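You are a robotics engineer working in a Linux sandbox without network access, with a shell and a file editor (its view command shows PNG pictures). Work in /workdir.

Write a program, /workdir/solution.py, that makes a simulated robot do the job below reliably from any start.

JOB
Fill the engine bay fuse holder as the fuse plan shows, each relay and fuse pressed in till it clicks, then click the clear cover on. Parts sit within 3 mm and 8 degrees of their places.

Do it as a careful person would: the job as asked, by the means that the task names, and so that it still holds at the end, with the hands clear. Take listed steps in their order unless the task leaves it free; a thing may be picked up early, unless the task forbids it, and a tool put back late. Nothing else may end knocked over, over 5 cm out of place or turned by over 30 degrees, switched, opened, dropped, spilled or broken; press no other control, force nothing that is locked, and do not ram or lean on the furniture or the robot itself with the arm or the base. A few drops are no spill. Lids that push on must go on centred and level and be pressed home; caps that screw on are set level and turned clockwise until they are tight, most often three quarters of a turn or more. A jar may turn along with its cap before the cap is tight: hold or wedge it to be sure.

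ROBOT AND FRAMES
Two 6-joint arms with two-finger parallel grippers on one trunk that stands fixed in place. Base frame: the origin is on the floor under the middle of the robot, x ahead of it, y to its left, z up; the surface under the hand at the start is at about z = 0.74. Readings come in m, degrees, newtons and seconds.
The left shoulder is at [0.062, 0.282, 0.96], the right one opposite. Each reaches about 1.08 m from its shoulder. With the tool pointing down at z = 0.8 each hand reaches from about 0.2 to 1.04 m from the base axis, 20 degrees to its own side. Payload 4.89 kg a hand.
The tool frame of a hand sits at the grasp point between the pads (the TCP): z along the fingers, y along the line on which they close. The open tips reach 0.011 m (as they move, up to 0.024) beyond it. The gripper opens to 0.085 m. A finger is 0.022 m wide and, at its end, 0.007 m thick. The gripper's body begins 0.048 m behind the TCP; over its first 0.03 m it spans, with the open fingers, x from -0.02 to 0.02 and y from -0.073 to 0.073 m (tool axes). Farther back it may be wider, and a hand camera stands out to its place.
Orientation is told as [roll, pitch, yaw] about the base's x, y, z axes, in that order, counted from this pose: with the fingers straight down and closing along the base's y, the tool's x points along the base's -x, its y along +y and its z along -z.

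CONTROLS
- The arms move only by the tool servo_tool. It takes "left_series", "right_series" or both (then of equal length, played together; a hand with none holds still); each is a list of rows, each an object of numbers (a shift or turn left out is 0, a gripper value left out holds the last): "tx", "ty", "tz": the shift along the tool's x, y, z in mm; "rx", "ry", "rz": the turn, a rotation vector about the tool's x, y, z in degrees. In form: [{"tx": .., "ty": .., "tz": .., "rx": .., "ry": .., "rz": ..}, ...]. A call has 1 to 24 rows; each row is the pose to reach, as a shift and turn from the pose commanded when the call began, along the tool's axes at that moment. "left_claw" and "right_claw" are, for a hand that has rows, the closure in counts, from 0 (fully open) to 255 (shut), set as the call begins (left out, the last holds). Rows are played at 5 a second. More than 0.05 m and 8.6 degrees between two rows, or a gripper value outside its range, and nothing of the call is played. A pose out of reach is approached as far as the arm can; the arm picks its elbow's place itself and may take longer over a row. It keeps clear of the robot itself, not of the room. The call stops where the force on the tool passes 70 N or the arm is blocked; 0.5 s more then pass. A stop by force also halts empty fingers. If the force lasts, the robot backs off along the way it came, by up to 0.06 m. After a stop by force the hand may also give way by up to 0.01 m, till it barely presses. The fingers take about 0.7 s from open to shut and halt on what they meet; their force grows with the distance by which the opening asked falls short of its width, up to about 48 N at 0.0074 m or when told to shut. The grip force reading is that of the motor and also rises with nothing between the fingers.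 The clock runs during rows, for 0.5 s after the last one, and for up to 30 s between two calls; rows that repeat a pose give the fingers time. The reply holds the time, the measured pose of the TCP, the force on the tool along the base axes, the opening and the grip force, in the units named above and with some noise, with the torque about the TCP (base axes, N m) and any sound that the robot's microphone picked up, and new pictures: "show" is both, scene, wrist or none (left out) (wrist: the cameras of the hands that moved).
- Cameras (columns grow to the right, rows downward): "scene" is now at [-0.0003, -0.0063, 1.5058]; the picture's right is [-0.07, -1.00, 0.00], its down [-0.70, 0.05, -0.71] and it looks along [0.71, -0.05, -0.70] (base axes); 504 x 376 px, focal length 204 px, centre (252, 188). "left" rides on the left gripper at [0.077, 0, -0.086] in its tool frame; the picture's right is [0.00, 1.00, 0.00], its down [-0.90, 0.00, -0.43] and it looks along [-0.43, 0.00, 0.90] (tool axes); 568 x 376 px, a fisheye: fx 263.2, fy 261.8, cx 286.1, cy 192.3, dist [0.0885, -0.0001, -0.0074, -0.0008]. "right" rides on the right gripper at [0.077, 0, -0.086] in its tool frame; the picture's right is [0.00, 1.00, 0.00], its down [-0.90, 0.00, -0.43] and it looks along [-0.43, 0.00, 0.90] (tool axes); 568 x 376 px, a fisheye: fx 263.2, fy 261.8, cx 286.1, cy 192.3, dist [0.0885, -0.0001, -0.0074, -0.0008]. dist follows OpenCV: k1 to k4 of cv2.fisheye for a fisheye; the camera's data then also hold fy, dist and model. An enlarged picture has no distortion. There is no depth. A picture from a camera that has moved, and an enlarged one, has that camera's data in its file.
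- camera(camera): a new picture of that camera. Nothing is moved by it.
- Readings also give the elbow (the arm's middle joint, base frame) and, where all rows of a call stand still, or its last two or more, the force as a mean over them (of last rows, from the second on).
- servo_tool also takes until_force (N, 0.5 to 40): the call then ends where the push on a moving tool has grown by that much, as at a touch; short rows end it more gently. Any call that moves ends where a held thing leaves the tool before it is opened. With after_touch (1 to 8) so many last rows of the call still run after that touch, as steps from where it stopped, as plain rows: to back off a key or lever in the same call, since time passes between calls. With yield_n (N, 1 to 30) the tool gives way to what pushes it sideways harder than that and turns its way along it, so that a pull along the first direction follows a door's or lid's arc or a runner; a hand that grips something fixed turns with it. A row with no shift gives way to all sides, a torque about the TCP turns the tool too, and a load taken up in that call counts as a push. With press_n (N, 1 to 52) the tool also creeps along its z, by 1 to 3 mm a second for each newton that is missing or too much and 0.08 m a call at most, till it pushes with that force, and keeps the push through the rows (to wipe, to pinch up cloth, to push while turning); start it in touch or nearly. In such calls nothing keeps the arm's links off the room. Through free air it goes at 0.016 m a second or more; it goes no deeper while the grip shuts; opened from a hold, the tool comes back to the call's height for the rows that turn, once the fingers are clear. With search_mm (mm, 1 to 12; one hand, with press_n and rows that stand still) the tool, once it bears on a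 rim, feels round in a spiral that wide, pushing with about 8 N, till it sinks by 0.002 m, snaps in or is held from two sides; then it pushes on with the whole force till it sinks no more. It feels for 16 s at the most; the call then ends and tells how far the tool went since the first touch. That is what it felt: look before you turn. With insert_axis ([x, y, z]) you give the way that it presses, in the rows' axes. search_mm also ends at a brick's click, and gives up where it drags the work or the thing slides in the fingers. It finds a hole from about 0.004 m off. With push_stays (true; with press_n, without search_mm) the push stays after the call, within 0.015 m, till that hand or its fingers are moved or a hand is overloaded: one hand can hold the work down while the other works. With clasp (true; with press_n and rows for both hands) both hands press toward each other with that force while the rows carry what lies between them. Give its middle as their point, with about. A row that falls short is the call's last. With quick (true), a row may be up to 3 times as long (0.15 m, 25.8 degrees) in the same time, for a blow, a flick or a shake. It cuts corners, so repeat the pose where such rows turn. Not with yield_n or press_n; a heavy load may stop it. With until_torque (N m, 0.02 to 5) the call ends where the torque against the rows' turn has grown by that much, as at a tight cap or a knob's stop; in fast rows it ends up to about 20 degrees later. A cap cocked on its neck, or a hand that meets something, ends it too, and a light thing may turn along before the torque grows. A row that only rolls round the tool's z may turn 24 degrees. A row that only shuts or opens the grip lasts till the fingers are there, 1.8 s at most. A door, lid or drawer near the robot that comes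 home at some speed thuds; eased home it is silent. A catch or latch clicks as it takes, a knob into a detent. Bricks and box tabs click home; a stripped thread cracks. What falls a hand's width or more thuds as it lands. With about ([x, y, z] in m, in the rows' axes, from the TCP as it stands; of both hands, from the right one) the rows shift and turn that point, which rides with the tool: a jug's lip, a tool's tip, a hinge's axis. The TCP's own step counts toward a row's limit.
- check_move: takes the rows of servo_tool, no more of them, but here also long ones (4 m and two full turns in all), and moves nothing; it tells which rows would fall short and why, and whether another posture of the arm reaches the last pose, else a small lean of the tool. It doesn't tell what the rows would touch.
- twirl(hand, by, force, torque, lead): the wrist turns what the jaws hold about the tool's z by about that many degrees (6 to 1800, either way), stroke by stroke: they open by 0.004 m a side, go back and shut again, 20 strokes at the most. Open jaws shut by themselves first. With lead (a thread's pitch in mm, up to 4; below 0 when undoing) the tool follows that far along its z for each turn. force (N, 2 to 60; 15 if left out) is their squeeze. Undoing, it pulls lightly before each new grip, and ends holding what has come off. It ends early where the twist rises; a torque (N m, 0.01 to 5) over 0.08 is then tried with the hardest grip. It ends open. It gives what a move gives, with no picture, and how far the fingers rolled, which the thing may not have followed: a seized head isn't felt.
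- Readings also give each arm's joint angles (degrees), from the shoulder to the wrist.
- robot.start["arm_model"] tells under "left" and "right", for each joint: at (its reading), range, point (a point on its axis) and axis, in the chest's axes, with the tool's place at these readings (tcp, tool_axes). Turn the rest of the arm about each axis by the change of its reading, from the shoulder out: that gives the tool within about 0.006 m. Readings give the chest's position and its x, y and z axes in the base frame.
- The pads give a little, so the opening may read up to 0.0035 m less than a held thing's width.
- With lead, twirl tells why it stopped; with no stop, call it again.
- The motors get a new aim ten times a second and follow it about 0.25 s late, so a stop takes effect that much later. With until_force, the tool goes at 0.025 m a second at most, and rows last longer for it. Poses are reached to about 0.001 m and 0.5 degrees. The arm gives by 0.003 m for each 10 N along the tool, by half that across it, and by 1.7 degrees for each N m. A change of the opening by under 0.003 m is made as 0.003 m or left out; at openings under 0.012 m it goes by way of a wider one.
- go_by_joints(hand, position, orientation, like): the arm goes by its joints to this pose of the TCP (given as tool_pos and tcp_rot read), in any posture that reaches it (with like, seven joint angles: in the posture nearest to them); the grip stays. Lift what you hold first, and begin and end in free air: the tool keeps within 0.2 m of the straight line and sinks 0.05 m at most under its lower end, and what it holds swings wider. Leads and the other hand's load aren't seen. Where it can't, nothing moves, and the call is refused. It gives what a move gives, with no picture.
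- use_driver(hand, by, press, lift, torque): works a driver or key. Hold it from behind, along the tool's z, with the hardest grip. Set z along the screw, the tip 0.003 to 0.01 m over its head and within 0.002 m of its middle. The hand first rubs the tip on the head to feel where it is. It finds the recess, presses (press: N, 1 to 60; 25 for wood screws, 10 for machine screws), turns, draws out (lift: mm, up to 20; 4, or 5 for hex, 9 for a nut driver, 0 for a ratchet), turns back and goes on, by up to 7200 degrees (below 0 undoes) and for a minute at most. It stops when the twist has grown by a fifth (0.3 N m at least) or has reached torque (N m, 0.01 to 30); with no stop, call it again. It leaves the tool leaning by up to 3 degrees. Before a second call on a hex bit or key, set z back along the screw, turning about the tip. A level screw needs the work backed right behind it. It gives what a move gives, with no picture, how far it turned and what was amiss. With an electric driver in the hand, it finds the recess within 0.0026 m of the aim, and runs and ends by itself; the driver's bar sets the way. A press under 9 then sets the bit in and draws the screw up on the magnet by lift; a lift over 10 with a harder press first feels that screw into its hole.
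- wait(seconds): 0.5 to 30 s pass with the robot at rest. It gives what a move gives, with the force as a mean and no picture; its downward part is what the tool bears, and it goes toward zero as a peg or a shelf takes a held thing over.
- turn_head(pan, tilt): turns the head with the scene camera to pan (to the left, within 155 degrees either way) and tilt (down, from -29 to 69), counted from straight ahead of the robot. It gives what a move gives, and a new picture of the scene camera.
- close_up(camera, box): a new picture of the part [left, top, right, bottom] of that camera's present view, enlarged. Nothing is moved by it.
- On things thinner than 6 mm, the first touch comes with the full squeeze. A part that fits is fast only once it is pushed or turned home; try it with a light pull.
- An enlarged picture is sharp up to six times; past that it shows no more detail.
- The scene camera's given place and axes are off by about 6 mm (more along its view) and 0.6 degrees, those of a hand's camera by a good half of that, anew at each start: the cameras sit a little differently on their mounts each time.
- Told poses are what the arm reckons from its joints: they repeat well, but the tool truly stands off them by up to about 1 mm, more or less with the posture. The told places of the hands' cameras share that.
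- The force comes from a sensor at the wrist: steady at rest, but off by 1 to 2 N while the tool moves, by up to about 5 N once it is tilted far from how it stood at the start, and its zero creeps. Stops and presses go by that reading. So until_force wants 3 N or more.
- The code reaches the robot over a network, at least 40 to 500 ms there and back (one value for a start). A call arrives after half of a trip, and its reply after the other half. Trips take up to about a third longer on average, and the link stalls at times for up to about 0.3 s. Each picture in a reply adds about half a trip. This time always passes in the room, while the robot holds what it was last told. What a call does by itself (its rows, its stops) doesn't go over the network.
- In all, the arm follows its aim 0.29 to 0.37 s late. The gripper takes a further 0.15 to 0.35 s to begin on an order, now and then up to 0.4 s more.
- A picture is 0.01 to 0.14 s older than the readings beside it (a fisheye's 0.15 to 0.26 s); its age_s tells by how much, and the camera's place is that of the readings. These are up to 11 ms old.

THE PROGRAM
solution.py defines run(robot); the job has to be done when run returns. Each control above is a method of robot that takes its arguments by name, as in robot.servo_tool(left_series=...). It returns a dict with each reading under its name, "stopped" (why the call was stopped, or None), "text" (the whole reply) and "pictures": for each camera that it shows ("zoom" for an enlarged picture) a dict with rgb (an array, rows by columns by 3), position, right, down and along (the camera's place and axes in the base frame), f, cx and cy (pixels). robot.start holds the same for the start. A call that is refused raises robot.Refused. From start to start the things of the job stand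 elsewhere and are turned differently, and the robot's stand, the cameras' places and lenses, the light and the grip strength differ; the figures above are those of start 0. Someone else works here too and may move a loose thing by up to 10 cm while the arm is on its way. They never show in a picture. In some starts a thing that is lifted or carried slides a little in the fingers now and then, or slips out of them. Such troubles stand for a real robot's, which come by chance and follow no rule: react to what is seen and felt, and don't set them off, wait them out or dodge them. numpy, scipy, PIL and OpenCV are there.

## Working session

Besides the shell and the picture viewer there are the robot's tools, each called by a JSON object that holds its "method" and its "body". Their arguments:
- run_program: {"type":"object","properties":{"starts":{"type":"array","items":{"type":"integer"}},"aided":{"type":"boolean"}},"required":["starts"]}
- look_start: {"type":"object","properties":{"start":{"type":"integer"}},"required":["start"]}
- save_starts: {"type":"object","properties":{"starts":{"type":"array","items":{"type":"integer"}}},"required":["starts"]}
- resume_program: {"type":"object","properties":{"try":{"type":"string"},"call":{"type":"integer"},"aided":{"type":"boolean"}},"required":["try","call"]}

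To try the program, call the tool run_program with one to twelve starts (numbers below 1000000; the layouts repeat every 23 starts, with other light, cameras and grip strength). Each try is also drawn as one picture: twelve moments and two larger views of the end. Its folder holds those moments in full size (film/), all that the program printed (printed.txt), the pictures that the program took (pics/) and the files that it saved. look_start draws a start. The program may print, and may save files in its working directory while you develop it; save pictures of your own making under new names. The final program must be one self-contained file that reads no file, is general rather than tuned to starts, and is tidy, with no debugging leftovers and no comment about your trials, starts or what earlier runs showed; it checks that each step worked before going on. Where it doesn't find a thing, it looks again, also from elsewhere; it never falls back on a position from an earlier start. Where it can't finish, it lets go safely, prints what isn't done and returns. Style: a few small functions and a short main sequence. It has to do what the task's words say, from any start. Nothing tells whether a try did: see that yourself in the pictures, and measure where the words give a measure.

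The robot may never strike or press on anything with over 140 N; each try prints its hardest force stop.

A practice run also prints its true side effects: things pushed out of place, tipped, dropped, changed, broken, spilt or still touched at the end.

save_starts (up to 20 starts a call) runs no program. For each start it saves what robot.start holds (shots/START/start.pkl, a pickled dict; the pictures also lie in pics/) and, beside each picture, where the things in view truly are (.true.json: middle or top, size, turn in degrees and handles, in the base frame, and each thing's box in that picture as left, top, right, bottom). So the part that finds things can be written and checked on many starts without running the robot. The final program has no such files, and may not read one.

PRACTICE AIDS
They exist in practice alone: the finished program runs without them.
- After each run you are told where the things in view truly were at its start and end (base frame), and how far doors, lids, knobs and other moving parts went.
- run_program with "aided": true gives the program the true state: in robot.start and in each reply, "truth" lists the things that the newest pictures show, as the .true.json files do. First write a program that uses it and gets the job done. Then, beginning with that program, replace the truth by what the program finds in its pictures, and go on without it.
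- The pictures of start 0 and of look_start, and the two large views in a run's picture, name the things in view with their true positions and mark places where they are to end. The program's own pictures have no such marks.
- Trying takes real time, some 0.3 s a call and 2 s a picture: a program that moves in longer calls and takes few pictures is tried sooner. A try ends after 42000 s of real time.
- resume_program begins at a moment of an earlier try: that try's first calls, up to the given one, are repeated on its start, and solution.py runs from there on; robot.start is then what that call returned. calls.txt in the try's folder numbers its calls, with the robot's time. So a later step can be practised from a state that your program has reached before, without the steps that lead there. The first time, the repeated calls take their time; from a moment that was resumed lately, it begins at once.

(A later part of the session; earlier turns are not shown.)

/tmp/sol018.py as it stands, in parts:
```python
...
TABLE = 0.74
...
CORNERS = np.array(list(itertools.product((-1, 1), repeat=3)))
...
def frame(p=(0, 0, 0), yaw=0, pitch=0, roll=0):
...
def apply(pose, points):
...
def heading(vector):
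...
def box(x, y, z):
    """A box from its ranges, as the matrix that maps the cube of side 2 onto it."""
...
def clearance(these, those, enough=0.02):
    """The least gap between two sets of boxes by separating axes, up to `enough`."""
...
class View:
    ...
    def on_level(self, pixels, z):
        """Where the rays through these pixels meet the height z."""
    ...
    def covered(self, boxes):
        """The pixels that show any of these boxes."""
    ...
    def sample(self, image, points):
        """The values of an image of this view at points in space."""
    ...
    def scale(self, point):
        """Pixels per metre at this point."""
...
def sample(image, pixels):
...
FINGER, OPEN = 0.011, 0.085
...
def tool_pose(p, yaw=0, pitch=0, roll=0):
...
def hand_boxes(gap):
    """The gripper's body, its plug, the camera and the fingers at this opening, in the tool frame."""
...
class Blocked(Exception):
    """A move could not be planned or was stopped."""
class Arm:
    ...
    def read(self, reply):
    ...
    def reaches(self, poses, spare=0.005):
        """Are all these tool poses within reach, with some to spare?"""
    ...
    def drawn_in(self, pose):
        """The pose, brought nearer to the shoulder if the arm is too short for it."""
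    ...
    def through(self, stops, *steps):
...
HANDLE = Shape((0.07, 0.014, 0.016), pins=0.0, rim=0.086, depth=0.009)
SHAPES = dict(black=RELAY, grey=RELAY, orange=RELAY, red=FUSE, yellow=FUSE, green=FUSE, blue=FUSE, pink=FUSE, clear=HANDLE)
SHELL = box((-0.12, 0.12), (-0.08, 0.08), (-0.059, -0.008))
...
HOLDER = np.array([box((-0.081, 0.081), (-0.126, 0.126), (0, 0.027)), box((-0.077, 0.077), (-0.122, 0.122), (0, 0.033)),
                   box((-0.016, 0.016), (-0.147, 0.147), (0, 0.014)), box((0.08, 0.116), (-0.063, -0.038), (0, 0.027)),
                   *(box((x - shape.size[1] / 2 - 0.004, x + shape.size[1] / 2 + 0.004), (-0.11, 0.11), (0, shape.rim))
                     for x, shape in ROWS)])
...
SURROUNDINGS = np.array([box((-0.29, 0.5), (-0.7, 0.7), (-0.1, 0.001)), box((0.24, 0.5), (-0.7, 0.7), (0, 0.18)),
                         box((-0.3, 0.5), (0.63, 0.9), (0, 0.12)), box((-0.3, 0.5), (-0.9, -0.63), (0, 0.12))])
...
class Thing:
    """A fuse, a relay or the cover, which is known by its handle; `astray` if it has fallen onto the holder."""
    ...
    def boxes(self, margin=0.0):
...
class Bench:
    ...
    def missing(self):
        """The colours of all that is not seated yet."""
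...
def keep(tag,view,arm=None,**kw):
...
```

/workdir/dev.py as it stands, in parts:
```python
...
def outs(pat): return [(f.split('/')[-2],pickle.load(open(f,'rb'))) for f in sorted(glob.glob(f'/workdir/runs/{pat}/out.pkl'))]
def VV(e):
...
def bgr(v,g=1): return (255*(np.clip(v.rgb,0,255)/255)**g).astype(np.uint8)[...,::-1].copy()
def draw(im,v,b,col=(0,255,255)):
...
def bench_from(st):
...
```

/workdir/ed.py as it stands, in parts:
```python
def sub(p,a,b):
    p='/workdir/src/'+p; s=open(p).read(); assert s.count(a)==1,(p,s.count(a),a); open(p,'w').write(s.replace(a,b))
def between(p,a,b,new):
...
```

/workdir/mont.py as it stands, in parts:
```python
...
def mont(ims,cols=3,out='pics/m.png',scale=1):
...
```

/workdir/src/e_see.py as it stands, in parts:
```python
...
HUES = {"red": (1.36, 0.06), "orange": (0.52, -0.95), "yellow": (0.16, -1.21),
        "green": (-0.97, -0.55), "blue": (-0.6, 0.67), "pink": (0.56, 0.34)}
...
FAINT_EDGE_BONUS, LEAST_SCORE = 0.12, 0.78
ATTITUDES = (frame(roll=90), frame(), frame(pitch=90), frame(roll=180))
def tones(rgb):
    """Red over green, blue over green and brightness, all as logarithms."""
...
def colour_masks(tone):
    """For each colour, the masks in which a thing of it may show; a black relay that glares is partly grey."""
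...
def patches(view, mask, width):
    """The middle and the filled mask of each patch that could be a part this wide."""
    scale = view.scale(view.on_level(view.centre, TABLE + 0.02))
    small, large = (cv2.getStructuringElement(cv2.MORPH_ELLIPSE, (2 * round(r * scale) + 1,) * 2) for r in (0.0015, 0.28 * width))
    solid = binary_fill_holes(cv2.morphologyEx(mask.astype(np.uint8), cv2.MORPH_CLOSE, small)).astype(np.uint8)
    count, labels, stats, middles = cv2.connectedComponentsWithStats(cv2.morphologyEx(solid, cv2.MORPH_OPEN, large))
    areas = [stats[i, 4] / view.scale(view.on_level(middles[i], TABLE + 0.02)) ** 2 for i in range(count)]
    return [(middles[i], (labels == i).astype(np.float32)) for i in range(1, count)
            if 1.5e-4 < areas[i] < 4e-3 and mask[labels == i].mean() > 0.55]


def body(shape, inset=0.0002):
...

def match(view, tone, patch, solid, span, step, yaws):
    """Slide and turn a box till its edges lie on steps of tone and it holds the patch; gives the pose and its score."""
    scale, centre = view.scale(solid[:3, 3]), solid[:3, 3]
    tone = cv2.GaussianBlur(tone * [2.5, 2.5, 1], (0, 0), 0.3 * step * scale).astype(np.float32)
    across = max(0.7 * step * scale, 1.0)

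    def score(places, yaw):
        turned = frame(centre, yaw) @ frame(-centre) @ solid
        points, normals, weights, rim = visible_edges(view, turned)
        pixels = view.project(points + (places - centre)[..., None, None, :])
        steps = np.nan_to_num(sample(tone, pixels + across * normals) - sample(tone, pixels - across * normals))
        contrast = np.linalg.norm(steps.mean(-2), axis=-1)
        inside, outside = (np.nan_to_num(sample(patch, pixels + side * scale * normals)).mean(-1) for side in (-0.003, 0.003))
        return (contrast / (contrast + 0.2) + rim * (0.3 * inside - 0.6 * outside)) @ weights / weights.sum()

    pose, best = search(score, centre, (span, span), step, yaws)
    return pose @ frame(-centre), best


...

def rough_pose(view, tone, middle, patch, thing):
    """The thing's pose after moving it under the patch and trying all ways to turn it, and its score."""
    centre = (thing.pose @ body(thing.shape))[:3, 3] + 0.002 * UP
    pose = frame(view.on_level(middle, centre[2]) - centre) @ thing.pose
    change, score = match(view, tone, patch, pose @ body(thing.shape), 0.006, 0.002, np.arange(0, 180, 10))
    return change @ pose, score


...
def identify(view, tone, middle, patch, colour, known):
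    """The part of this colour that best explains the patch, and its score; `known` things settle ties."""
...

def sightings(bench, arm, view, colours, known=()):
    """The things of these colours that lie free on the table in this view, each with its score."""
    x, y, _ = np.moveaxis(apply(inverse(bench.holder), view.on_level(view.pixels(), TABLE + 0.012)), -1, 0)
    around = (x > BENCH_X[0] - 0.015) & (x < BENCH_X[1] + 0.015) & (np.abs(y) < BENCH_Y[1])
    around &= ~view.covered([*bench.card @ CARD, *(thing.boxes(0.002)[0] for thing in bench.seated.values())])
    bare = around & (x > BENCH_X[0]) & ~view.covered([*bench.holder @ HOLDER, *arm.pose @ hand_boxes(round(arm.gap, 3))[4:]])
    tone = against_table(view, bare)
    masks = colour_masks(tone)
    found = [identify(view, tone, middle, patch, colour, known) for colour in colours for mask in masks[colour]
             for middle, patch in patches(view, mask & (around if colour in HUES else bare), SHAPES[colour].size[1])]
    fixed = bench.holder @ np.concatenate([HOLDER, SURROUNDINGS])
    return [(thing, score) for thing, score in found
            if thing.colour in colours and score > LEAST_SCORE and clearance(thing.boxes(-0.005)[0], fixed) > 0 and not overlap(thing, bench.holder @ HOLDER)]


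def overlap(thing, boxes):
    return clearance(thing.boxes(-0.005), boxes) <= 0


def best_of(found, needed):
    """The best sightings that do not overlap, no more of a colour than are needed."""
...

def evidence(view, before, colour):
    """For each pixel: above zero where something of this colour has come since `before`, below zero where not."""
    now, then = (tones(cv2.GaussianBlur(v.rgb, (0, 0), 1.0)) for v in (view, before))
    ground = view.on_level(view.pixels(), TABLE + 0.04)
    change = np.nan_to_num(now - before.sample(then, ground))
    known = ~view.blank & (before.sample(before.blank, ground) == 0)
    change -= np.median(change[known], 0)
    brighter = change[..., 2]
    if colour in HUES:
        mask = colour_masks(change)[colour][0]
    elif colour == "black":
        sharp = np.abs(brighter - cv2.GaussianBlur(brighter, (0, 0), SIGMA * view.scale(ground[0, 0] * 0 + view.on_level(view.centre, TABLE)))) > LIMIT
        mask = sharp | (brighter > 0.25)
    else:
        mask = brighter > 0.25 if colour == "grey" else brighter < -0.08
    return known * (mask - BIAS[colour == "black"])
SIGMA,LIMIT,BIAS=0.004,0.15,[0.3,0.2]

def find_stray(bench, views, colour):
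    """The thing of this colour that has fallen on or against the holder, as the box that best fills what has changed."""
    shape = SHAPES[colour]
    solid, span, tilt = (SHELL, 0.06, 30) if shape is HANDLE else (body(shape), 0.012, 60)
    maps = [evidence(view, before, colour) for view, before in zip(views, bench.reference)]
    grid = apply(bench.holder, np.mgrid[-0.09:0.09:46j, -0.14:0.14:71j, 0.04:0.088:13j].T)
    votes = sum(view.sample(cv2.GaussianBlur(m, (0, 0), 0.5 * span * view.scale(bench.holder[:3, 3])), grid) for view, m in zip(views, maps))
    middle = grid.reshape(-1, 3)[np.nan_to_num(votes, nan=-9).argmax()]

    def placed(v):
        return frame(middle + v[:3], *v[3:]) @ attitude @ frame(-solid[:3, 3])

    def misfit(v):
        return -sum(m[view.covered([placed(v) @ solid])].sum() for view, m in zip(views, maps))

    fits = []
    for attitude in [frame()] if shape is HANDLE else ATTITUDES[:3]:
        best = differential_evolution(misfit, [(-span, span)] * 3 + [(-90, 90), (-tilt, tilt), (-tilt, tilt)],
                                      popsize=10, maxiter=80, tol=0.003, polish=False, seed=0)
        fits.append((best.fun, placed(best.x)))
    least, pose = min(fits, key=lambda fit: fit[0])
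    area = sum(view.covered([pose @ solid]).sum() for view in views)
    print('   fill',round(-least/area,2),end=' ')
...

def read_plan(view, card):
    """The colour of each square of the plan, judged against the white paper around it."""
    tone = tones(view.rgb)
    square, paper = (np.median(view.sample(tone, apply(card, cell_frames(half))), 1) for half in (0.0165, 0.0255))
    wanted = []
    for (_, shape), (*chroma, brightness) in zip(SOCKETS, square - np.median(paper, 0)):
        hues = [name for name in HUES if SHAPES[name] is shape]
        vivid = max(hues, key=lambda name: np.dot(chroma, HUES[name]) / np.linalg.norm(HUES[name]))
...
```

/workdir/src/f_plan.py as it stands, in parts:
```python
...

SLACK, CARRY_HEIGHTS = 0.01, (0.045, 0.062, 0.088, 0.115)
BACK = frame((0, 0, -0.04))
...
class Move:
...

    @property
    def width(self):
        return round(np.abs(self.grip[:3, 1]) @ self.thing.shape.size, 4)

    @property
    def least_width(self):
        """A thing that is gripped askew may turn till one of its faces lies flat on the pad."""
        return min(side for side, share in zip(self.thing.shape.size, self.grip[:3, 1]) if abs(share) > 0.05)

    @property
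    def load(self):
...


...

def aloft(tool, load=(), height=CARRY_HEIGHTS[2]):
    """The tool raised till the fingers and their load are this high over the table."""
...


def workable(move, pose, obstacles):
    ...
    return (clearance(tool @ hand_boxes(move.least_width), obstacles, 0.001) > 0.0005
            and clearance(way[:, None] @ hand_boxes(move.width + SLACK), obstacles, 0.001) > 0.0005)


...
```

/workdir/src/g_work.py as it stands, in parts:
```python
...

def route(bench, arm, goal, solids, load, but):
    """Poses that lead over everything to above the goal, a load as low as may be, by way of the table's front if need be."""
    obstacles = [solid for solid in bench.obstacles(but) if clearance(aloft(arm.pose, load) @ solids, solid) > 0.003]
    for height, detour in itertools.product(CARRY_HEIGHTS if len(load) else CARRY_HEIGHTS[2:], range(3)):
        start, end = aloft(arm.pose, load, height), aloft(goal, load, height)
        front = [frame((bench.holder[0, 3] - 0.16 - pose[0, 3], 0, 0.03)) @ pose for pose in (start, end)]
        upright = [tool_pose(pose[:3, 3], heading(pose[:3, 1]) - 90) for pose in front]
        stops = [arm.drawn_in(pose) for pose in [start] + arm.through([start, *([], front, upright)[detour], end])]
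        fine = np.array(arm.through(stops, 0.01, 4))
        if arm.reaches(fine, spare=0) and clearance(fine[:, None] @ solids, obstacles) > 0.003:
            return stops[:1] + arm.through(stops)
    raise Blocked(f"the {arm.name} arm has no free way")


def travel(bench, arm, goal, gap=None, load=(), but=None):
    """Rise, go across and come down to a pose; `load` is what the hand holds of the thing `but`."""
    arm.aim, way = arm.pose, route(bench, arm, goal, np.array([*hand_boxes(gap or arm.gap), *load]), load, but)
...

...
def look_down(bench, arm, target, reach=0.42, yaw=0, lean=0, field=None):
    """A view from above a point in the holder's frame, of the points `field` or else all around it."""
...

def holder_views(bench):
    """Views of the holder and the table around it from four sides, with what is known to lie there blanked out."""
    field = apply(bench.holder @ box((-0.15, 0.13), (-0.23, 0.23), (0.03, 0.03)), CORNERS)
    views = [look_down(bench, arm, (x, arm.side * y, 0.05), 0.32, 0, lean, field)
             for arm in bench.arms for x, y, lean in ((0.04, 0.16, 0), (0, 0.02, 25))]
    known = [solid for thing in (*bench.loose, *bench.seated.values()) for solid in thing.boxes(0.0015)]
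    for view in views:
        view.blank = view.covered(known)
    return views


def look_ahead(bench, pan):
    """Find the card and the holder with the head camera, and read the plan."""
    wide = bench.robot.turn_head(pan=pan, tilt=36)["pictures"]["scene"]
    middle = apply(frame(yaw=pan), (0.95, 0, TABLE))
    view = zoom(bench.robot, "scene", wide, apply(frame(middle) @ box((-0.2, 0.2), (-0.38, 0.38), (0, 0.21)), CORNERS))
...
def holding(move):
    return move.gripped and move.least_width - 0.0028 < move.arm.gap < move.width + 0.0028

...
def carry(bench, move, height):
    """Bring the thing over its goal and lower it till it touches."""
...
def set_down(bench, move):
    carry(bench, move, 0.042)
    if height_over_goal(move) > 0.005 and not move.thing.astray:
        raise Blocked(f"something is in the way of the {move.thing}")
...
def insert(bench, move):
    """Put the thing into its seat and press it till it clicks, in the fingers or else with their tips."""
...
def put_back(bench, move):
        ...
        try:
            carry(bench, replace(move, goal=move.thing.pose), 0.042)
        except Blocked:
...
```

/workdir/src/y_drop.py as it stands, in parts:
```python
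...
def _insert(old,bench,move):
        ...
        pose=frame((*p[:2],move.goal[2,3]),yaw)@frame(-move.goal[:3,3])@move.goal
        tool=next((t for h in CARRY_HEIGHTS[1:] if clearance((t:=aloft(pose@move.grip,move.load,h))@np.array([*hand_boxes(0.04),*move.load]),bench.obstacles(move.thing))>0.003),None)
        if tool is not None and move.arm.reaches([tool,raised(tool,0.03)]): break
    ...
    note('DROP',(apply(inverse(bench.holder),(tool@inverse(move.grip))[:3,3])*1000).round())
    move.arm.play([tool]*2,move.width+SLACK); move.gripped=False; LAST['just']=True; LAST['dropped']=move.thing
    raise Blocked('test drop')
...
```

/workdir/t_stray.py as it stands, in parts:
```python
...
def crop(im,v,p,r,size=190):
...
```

View /workdir/pics/m.png

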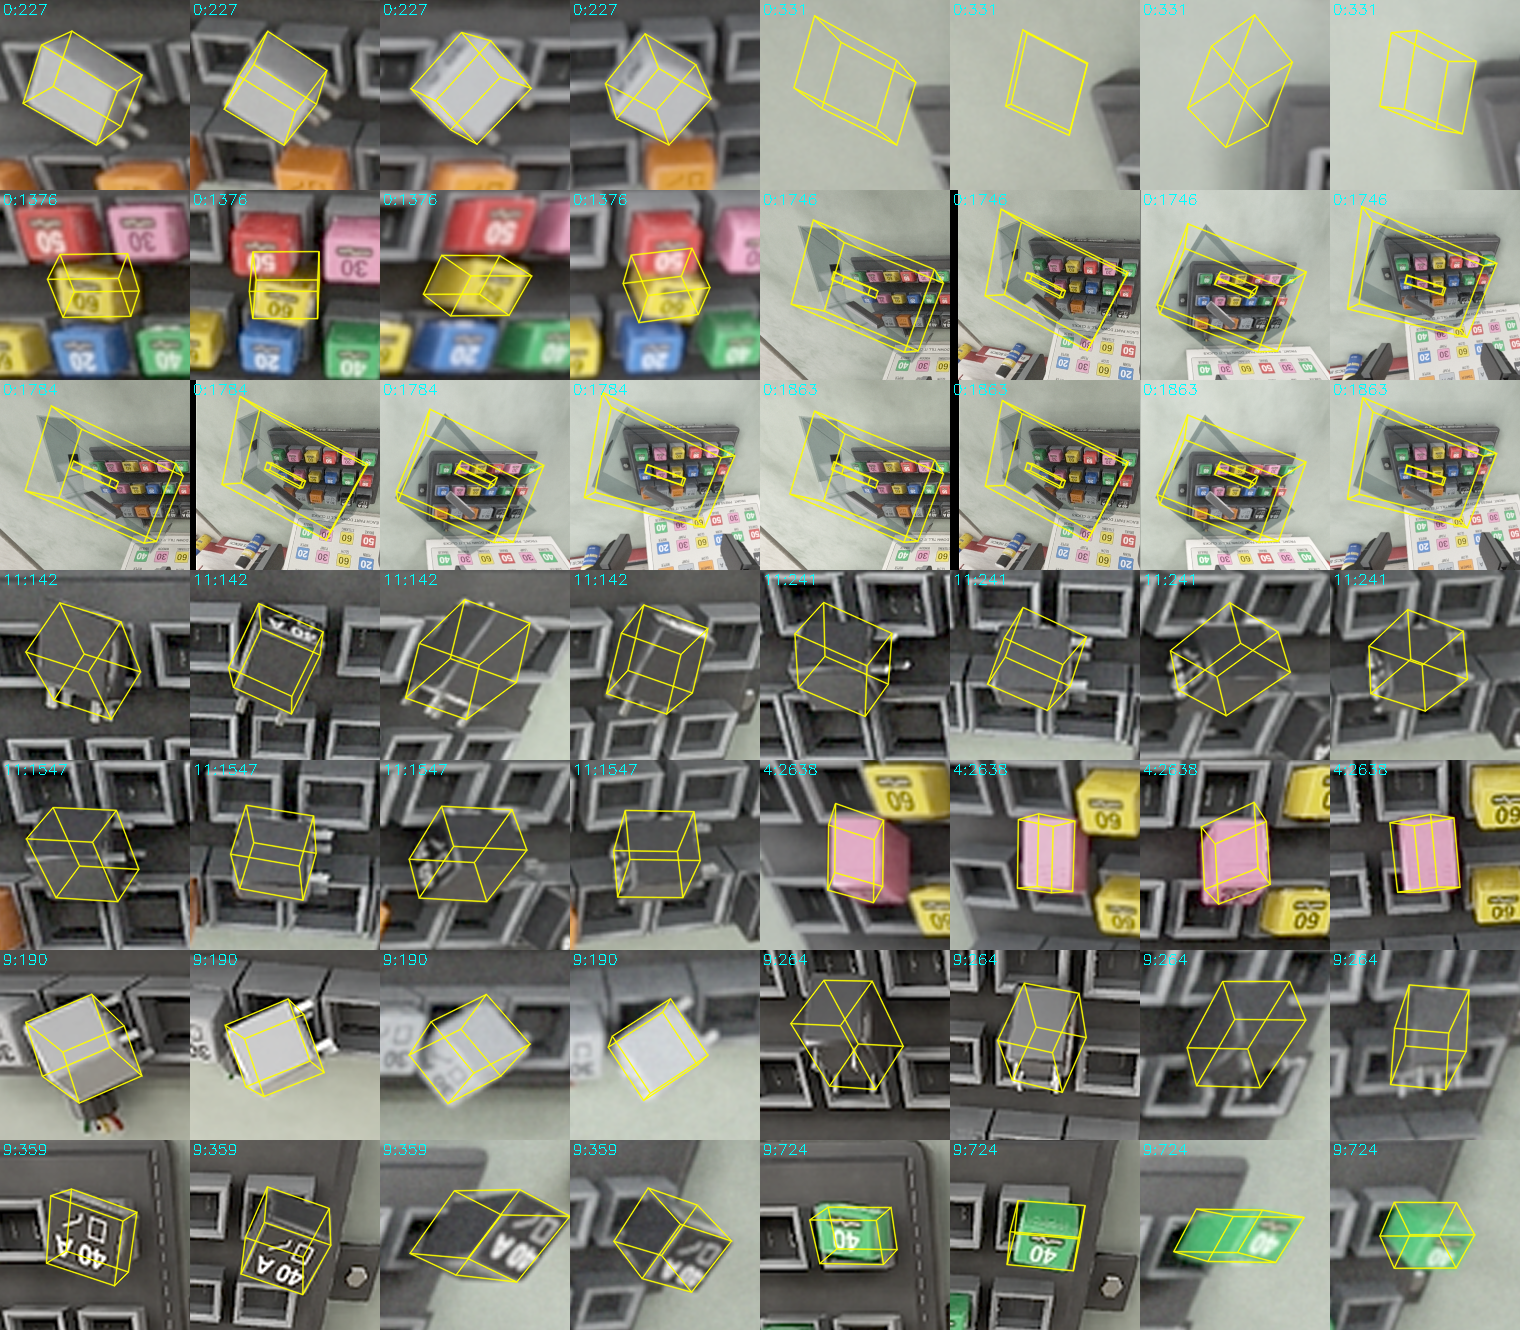

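```bash
cd /workdir && cat > /tmp/e5.py <<'E'
import sys; sys.path.insert(0,'/workdir')
from ed import *
between('e_see.py','def evidence','def read_plan','''def evidence(view, before, colour):
    """For each pixel: above zero where something of this colour has come since `before`, below zero where not."""
    now, then = (tones(cv2.GaussianBlur(v.rgb, (0, 0), 1.0)) for v in (view, before))
    ground = view.on_level(view.pixels(), TABLE + 0.04)
    known = ~view.blank & (before.sample(before.blank, ground) == 0)
    change = np.nan_to_num(now - before.sample(then, ground))
    change -= np.median(change[known], 0)
    brighter = change[..., 2]
    if colour == "black":
        soft = cv2.GaussianBlur(brighter, (0, 0), 0.004 * view.scale(view.on_level(view.centre, TABLE)))
        return known * (((np.abs(brighter - soft) > 0.15) | (brighter > 0.25)) - 0.2)
    mask = colour_masks(change)[colour][0] if colour in HUES else brighter > 0.25 if colour == "grey" else brighter < -0.08
    return known * (mask - 0.35)


def find_stray(bench, views, colour):
    """The thing of this colour that has fallen onto the holder, as the box that best fills what has changed, or None."""
    shape = SHAPES[colour]
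    solid, span, tilt, attitudes = (SHELL, 0.09, 35, [frame()] * 2) if shape is HANDLE else (body(shape), 0.012, 60, ATTITUDES[:3])
    maps = [evidence(view, before, colour) for view, before in zip(views, bench.reference)]
    grid = apply(bench.holder, np.mgrid[-0.09:0.09:46j, -0.14:0.14:71j, 0.04:0.088:13j].T)
    votes = sum(view.sample(cv2.GaussianBlur(m, (0, 0), 0.5 * span * view.scale(bench.holder[:3, 3])), grid) for view, m in zip(views, maps))
    middle = grid.reshape(-1, 3)[np.nan_to_num(votes, nan=-9).argmax()]

    def placed(v, attitude):
        return frame(middle + v[:3], *v[3:]) @ attitude @ frame(-solid[:3, 3])

    def misfit(v, attitude):
        return -sum(m[view.covered([placed(v, attitude) @ solid])].sum() for view, m in zip(views, maps))

    bounds = [(-span, span)] * 3 + [(-90, 90), (-tilt, tilt), (-tilt, tilt)]
    fits = [(differential_evolution(misfit, bounds, (attitude,), popsize=10, maxiter=80, tol=0.003, polish=False, seed=seed), attitude)
            for seed, attitude in enumerate(attitudes)]
    best, attitude = min(fits, key=lambda fit: fit[0].fun)
    pose = placed(best.x, attitude)
    filled = -best.fun / sum(view.covered([pose @ solid]).sum() for view in views)
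    return Thing(colour, pose, astray=True) if filled > 0.15 else None


''')
between('g_work.py','def holder_views','def look_ahead','''def holder_views(bench):
    """Views of the holder from four sides, with the things blanked out that may have come or gone for good reason."""
    cover_only = bench.missing() == ["clear"]
    x, y = (0.13, 0.22) if cover_only else (0.085, 0.135)
    field = apply(bench.holder @ box((-x, x), (-y, y), (0.04, 0.07)), CORNERS)
    views = [look_down(bench, arm, (ahead, arm.side * aside, 0.05), 0.32, 0, lean, field)
             for arm in bench.arms for ahead, aside, lean in ((0.04, 0.16, 0), (0, 0.02, 25))]
    known = [solid for thing in bench.loose for solid in thing.boxes(0.01)]
    known += [] if cover_only else [thing.boxes(0.0015)[0] for thing in bench.seated.values()]
    for view in views:
        view.blank = view.covered(known)
    return views


''')
between('f_plan.py','''    @property
    def least_width''','''    @property
    def load''','''    @property
    def least_width(self):
        """A thing that is gripped askew may turn till one of its faces lies flat on the pad."""
        return min(side for side, share in zip(self.thing.shape.size, self.grip[:3, 1]) if abs(share) > 0.05 or self.thing.astray)

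    @property
    def opening(self):
        return min(OPEN, self.width + SLACK * (2 if self.thing.astray else 1))

''')
import re
for f in ('f_plan.py','g_work.py','y_drop.py'):
    p='/workdir/src/'+f; s=open(p).read(); s=s.replace('move.width + SLACK','move.opening').replace('move.width+SLACK','move.opening'); open(p,'w').write(s)
sub('g_work.py','< move.arm.gap < move.width + 0.0028','< move.arm.gap < move.opening - 0.007')
sub('f_plan.py','SLACK, CARRY_HEIGHTS = 0.01, (0.045, 0.062, 0.088, 0.115)','SLACK = 0.01')
sub('f_plan.py','height=CARRY_HEIGHTS[2]','height=0.088')
between('g_work.py','def route','def travel','''def route(bench, arm, goal, solids, load, but):
    """Poses that lead over everything to above the goal, a load as low as may be, by way of the table's front if need be."""
    obstacles = [solid for solid in bench.obstacles(but) if clearance(aloft(arm.pose, load) @ solids, solid) > 0.003]
    heights = np.arange(0.025, 0.12, 0.009) if len(load) else (0.088, 0.115)
    for height, detour in sorted(itertools.product(heights, range(3)), key=lambda way: way[0] + 0.025 * way[1]):
        start, end = aloft(arm.pose, load, height), aloft(goal, load, height)
        front = [frame((bench.holder[0, 3] - 0.16 - pose[0, 3], 0, 0)) @ pose for pose in (start, end)]
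        upright = [aloft(tool_pose(pose[:3, 3], heading(pose[:3, 1]) - 90), load, height) for pose in front]
        stops = [arm.drawn_in(pose) for pose in [start] + arm.through([start, *([], front, upright)[detour], end])]
        fine = np.array(arm.through(stops, 0.01, 4))
        if arm.reaches(fine, spare=0) and clearance(fine[:, None] @ solids, obstacles, 0.004) > 0.003:
            return stops[:1] + arm.through(stops)
    raise Blocked(f"the {arm.name} arm has no free way")


''')
sub('g_work.py','''    carry(bench, move, 0.042)
    if height''','''    carry(bench, move, 0.025)
    if height''')
sub('g_work.py','goal=move.thing.pose), 0.042)','goal=move.thing.pose), 0.025)')
sub('y_drop.py','for h in CARRY_HEIGHTS[1:]','for h in np.arange(0.052,0.12,0.009)')
sub('y_drop.py','hand_boxes(0.04)','hand_boxes(move.width)')
# merged patches
sub('e_see.py','''    return [(middles[i], (labels == i).astype(np.float32)) for i in range(1, count)
            if 1.5e-4''','''    return [labels == i for i in range(1, count) if 1.5e-4''')
sub('e_see.py','"""The middle and the filled mask of each patch that could be a part this wide."""','"""The filled mask of each patch that could be a part this wide."""')
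sub('e_see.py','''def rough_pose(view, tone, middle, patch, thing):''','''def rough_pose(view, tone, patch, thing):''')
sub('e_see.py','view.on_level(middle, centre[2])','view.on_level(np.argwhere(patch).mean(0)[::-1], centre[2])')
s=open('/workdir/src/e_see.py').read().replace('tone, middle, patch','tone, patch'); open('/workdir/src/e_see.py','w').write(s)
sub('e_see.py','''def sightings(''','''def explain(view, tone, patch, colour, known):
    """What the patch may be: one thing or, where that leaves much of it over, two or three that touch."""
    found = [identify(view, tone, patch, colour, known)]
    if colour in HUES and (patch & ~view.covered(found[0][0].boxes(0.002))).sum() > 0.25 * patch.sum():
        pixels = np.argwhere(patch).astype(np.float32)
        for count in (2, 3):
            groups = np.full(patch.shape, -1)
            groups[patch] = cv2.kmeans(pixels, count, None, (cv2.TERM_CRITERIA_MAX_ITER, 20, 0), 2, cv2.KMEANS_PP_CENTERS)[1][:, 0]
            found += [identify(view, tone, groups == group, colour, known) for group in range(count)]
    return found


def sightings(''')
between('e_see.py','    found = [identify(view, tone, patch, colour, known) for colour','def overlap','''    found = [pair for colour in colours for mask in masks[colour]
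             for patch in patches(view, mask & (around if colour in HUES else bare), SHAPES[colour].size[1])
             for pair in explain(view, tone, patch, colour, known)]
    return [(thing, score) for thing, score in found if thing.colour in colours and score > LEAST_SCORE
            and not overlap(thing, bench.holder @ HOLDER) and clearance(thing.boxes(-0.005)[0], bench.holder @ SURROUNDINGS) > 0]


''')
sub('e_see.py','''    tone = cv2.GaussianBlur(tone * [2.5, 2.5, 1], (0, 0), 0.3 * step * scale).astype(np.float32)
''','''    tone, patch = cv2.GaussianBlur(tone * [2.5, 2.5, 1], (0, 0), 0.3 * step * scale).astype(np.float32), patch.astype(np.float32)
''')
E
python3 /tmp/e5.py; sed -i 's/+\[b for c,p in st\[.seated.\].values() for b in Thing(c,p).boxes(0.0015)\]/+[b for c,p in st["seated"].values() for b in Thing(c,p).boxes(0.0015) if len(st["seated"])<18]/; s/want={.*}; ims/want={("0",1746),("0",1863),("0",1662),("0",1667)}; ims/' t_stray2.py; time python3 t_stray2.py; cat t_re.py
```

```text
018_start0 1746 clear(array([ 19., -64., 109.]), array([0.1, 0.2, 1. ])) true []
018_start0 1863 clear(array([ 18., -65., 108.]), array([0.1, 0.2, 1. ])) true []
from dev import *
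import collections
# replays all logged looks through the present code
R=collections.defaultdict(list); bad=[]
for n,L in outs(sys.argv[2]):
    F=[]
    for e in L:
        if e['tag']==sys.argv[1]=='inspect':
            b=bench_from(e['state']); v=VV(e); k=Thing(*e['known'][0])
            f=[p for p in sightings(b,NS(pose=e['tool'],gap=e['gap']),v,e['colours'],[k]) if distance(p[0].pose,k.pose)<0.02]
            old=[x for x in e['found'] if distance(x[1],k.pose)<0.02]
            if not f: print(n,e['n'],k.colour,'none','was',len(old)); continue
            t,s=max(f,key=lambda p:p[1]); R[k.colour].append(s)
            T=[u for u in things_of(e['truth']) if u.colour==t.colour and distance(t.pose,u.pose)<0.012]
            if T and angle(T[0].pose,t.pose)<10: R['err',k.colour].append(1000*distance(T[0].pose,t.pose))
            if not old or distance(old[0][1],t.pose)>0.002 or angle(old[0][1],t.pose)>5:
                print(n,e['n'],k.colour,round(s,2),'change',old and (round(1000*distance(old[0][1],t.pose),1),round(angle(old[0][1],t.pose))),'truth',T and (round(1000*distance(T[0].pose,t.pose),1),round(angle(T[0].pose,t.pose))))
        if e['tag']==sys.argv[1]=='survey':
            if n=='016_start4' and e['n']>230: continue
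            b=bench_from(e['state']); F+=sightings(b,NS(pose=e['tool'],gap=e['gap']),VV(e),e['colours'],b.loose)
        if e['tag']=='bench' and F:
            b=bench_from(e); T=best_of(F,b.missing())
            d=[min([(round(1000*distance(t.pose,u.pose)),round(angle(t.pose,u.pose))) for u in b.loose if u.colour==t.colour] or [(999,0)]) for t in T]
            for t in T: R[t.colour].append(max(s for u,s in F if u is t))
            extra=[(u.colour,round(float(s),2)) for u,s in F if all(distance(u.pose,t.pose)>0.02 or u.colour!=t.colour for t in T)]
            print(n,e['n'],len(T),len(b.missing()),[(t.colour,*x) for t,x in zip(T,d) if x[0]>3 or x[1]>10],'extra',extra); F=[]
for k,a in R.items(): print(k,len(a),np.percentile(a,[0,10,50,90,100]).round(2))
real	0m8.507s
user	0m7.278s
sys	0m1.325s
```

View /workdir/pics/m.png

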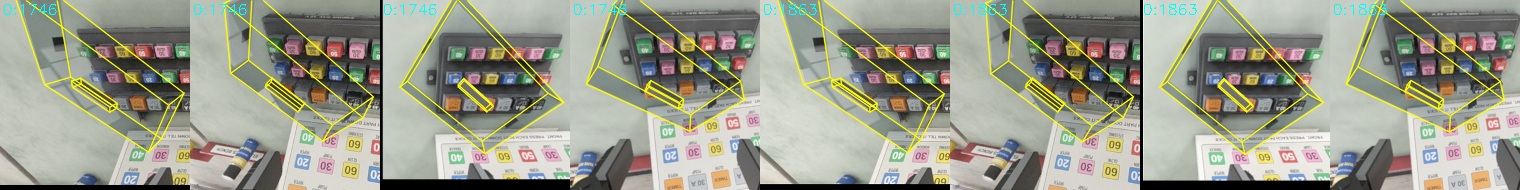

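```bash
cd /workdir && cat > /tmp/a.py <<'E'
import sys; sys.path.insert(0,'/workdir')
from t_stray import *
ims=[]
for run,a,z,tag in (('018_start4',180,210,'survey'),('018_start4',1154,1160,'inspect'),('018_start4',1468,1475,'inspect'),('018_start0',1076,1082,'inspect'),('018_start0',1078,1108,'survey'),('018_start0',1154,1160,'inspect')):
    L=outs(run)[0][1]; F=[]; keep=None
    for e in L:
        if e['tag']==tag and a<=e['n']<=z:
            b=bench_from(e['state']); v=VV(e); f=sightings(b,NS(pose=e['tool'],gap=e['gap']),v,[c for c in e['colours'] if c in('green','pink')],[Thing(*k) for k in e['known']]); F+=f; keep=v if tag=='inspect' or e['n']<a+40 and len([1 for t,s in f if t.pose[0,3]<0.76 and abs(t.pose[1,3])<0.12])>1 else keep
    T=best_of(F,b.missing()); print(run,a,[(t.colour,t.pose[:2,3].round(3).tolist(),t.pose[2,:3].round().tolist(),round(float(max(s for u,s in F if u is t)),2)) for t in T],b.missing().count('green'))
    c=np.mean([t.pose[:3,3] for t in T if t.pose[0,3]<0.76 and abs(t.pose[1,3])<0.12] or [keep.on_level(keep.centre,TABLE)],0)
    im,w=crop(bgr(keep),keep,c,0.06,400)
    for t in T: draw(im,w,t.boxes()[0])
    ims.append(im)
mont(ims,3)
E
python3 /tmp/a.py; time python3 t_re.py inspect '017_start[0468]' | cut -c1-200
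```

```text
018_start4 180 [('green', [0.667, -0.047], [0.0, 1.0, 0.0], 1.09), ('green', [0.664, 0.322], [0.0, 1.0, 0.0], 1.06), ('green', [0.699, -0.041], [0.0, 1.0, 0.0], 1.01), ('pink', [1.022, 0.226], [0.0, 1.0, 0.0], 1.01), ('pink', [0.702, 0.028], [0.0, 1.0, 0.0], 0.99), ('pink', [0.726, 0.181], [0.0, 1.0, 0.0], 0.93)] 3
018_start4 1154 [('green', [0.663, -0.047], [0.0, 1.0, 0.0], 1.23), ('green', [0.689, -0.055], [0.0, 1.0, 0.0], 1.09)] 3
018_start4 1468 [('green', [0.663, -0.047], [0.0, 1.0, 0.0], 1.28), ('green', [0.687, -0.054], [0.0, 1.0, 0.0], 1.01)] 3
018_start0 1076 [('green', [0.734, -0.02], [0.0, 1.0, 0.0], 1.08), ('green', [0.729, -0.047], [0.0, 0.0, -1.0], 1.06)] 2
018_start0 1078 [('green', [0.736, -0.02], [0.0, 1.0, 0.0], 1.04), ('green', [0.731, -0.048], [0.0, 0.0, -1.0], 1.0), ('pink', [0.923, 0.244], [0.0, 1.0, 0.0], 1.0), ('pink', [0.725, -0.069], [-0.0, 0.0, -1.0], 0.96)] 2
018_start0 1154 [('pink', [0.724, -0.07], [0.0, -0.0, -1.0], 1.04)] 2
017_start0 77 blue none was 0
017_start4 192 black 1.31 change (np.float64(12.8), 1) truth (np.float64(0.8), 1)
017_start4 263 black 1.29 change (np.float64(7.8), 11) truth (np.float64(2.5), 1)
017_start8 669 black 1.08 change (np.float64(0.0), 180) truth (np.float64(1.0), 0)
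orange 23 [1.11 1.22 1.29 1.32 1.35]
('err', 'orange') 22 [0.19 0.34 0.85 1.37 1.58]
grey 20 [1.   1.01 1.12 1.16 1.21]
('err', 'grey') 20 [0.35 0.57 1.04 1.61 1.95]
blue 26 [1.08 1.13 1.24 1.27 1.35]
('err', 'blue') 22 [0.31 0.44 0.93 1.36 2.43]
pink 39 [1.04 1.11 1.2  1.22 1.23]
('err', 'pink') 26 [0.34 0.56 0.83 1.45 2.47]
green 29 [1.1  1.14 1.25 1.27 1.28]
('err', 'green') 22 [0.15 0.34 0.95 1.55 2.06]
black 22 [1.05 1.11 1.27 1.32 1.4 ]
('err', 'black') 21 [0.16 0.56 0.91 1.32 2.5 ]
yellow 19 [1.12 1.21 1.28 1.3  1.3 ]
('err', 'yellow') 19 [0.17 0.26 0.91 1.42 2.19]
red 32 [1.13 1.16 1.28 1.3  1.3 ]
('err', 'red') 30 [0.32 0.52 1.02 1.62 2.  ]
clear 3 [1.24 1.25 1.28 1.29 1.3 ]
real	1m31.176s
user	1m30.169s
sys	0m1.301s
```

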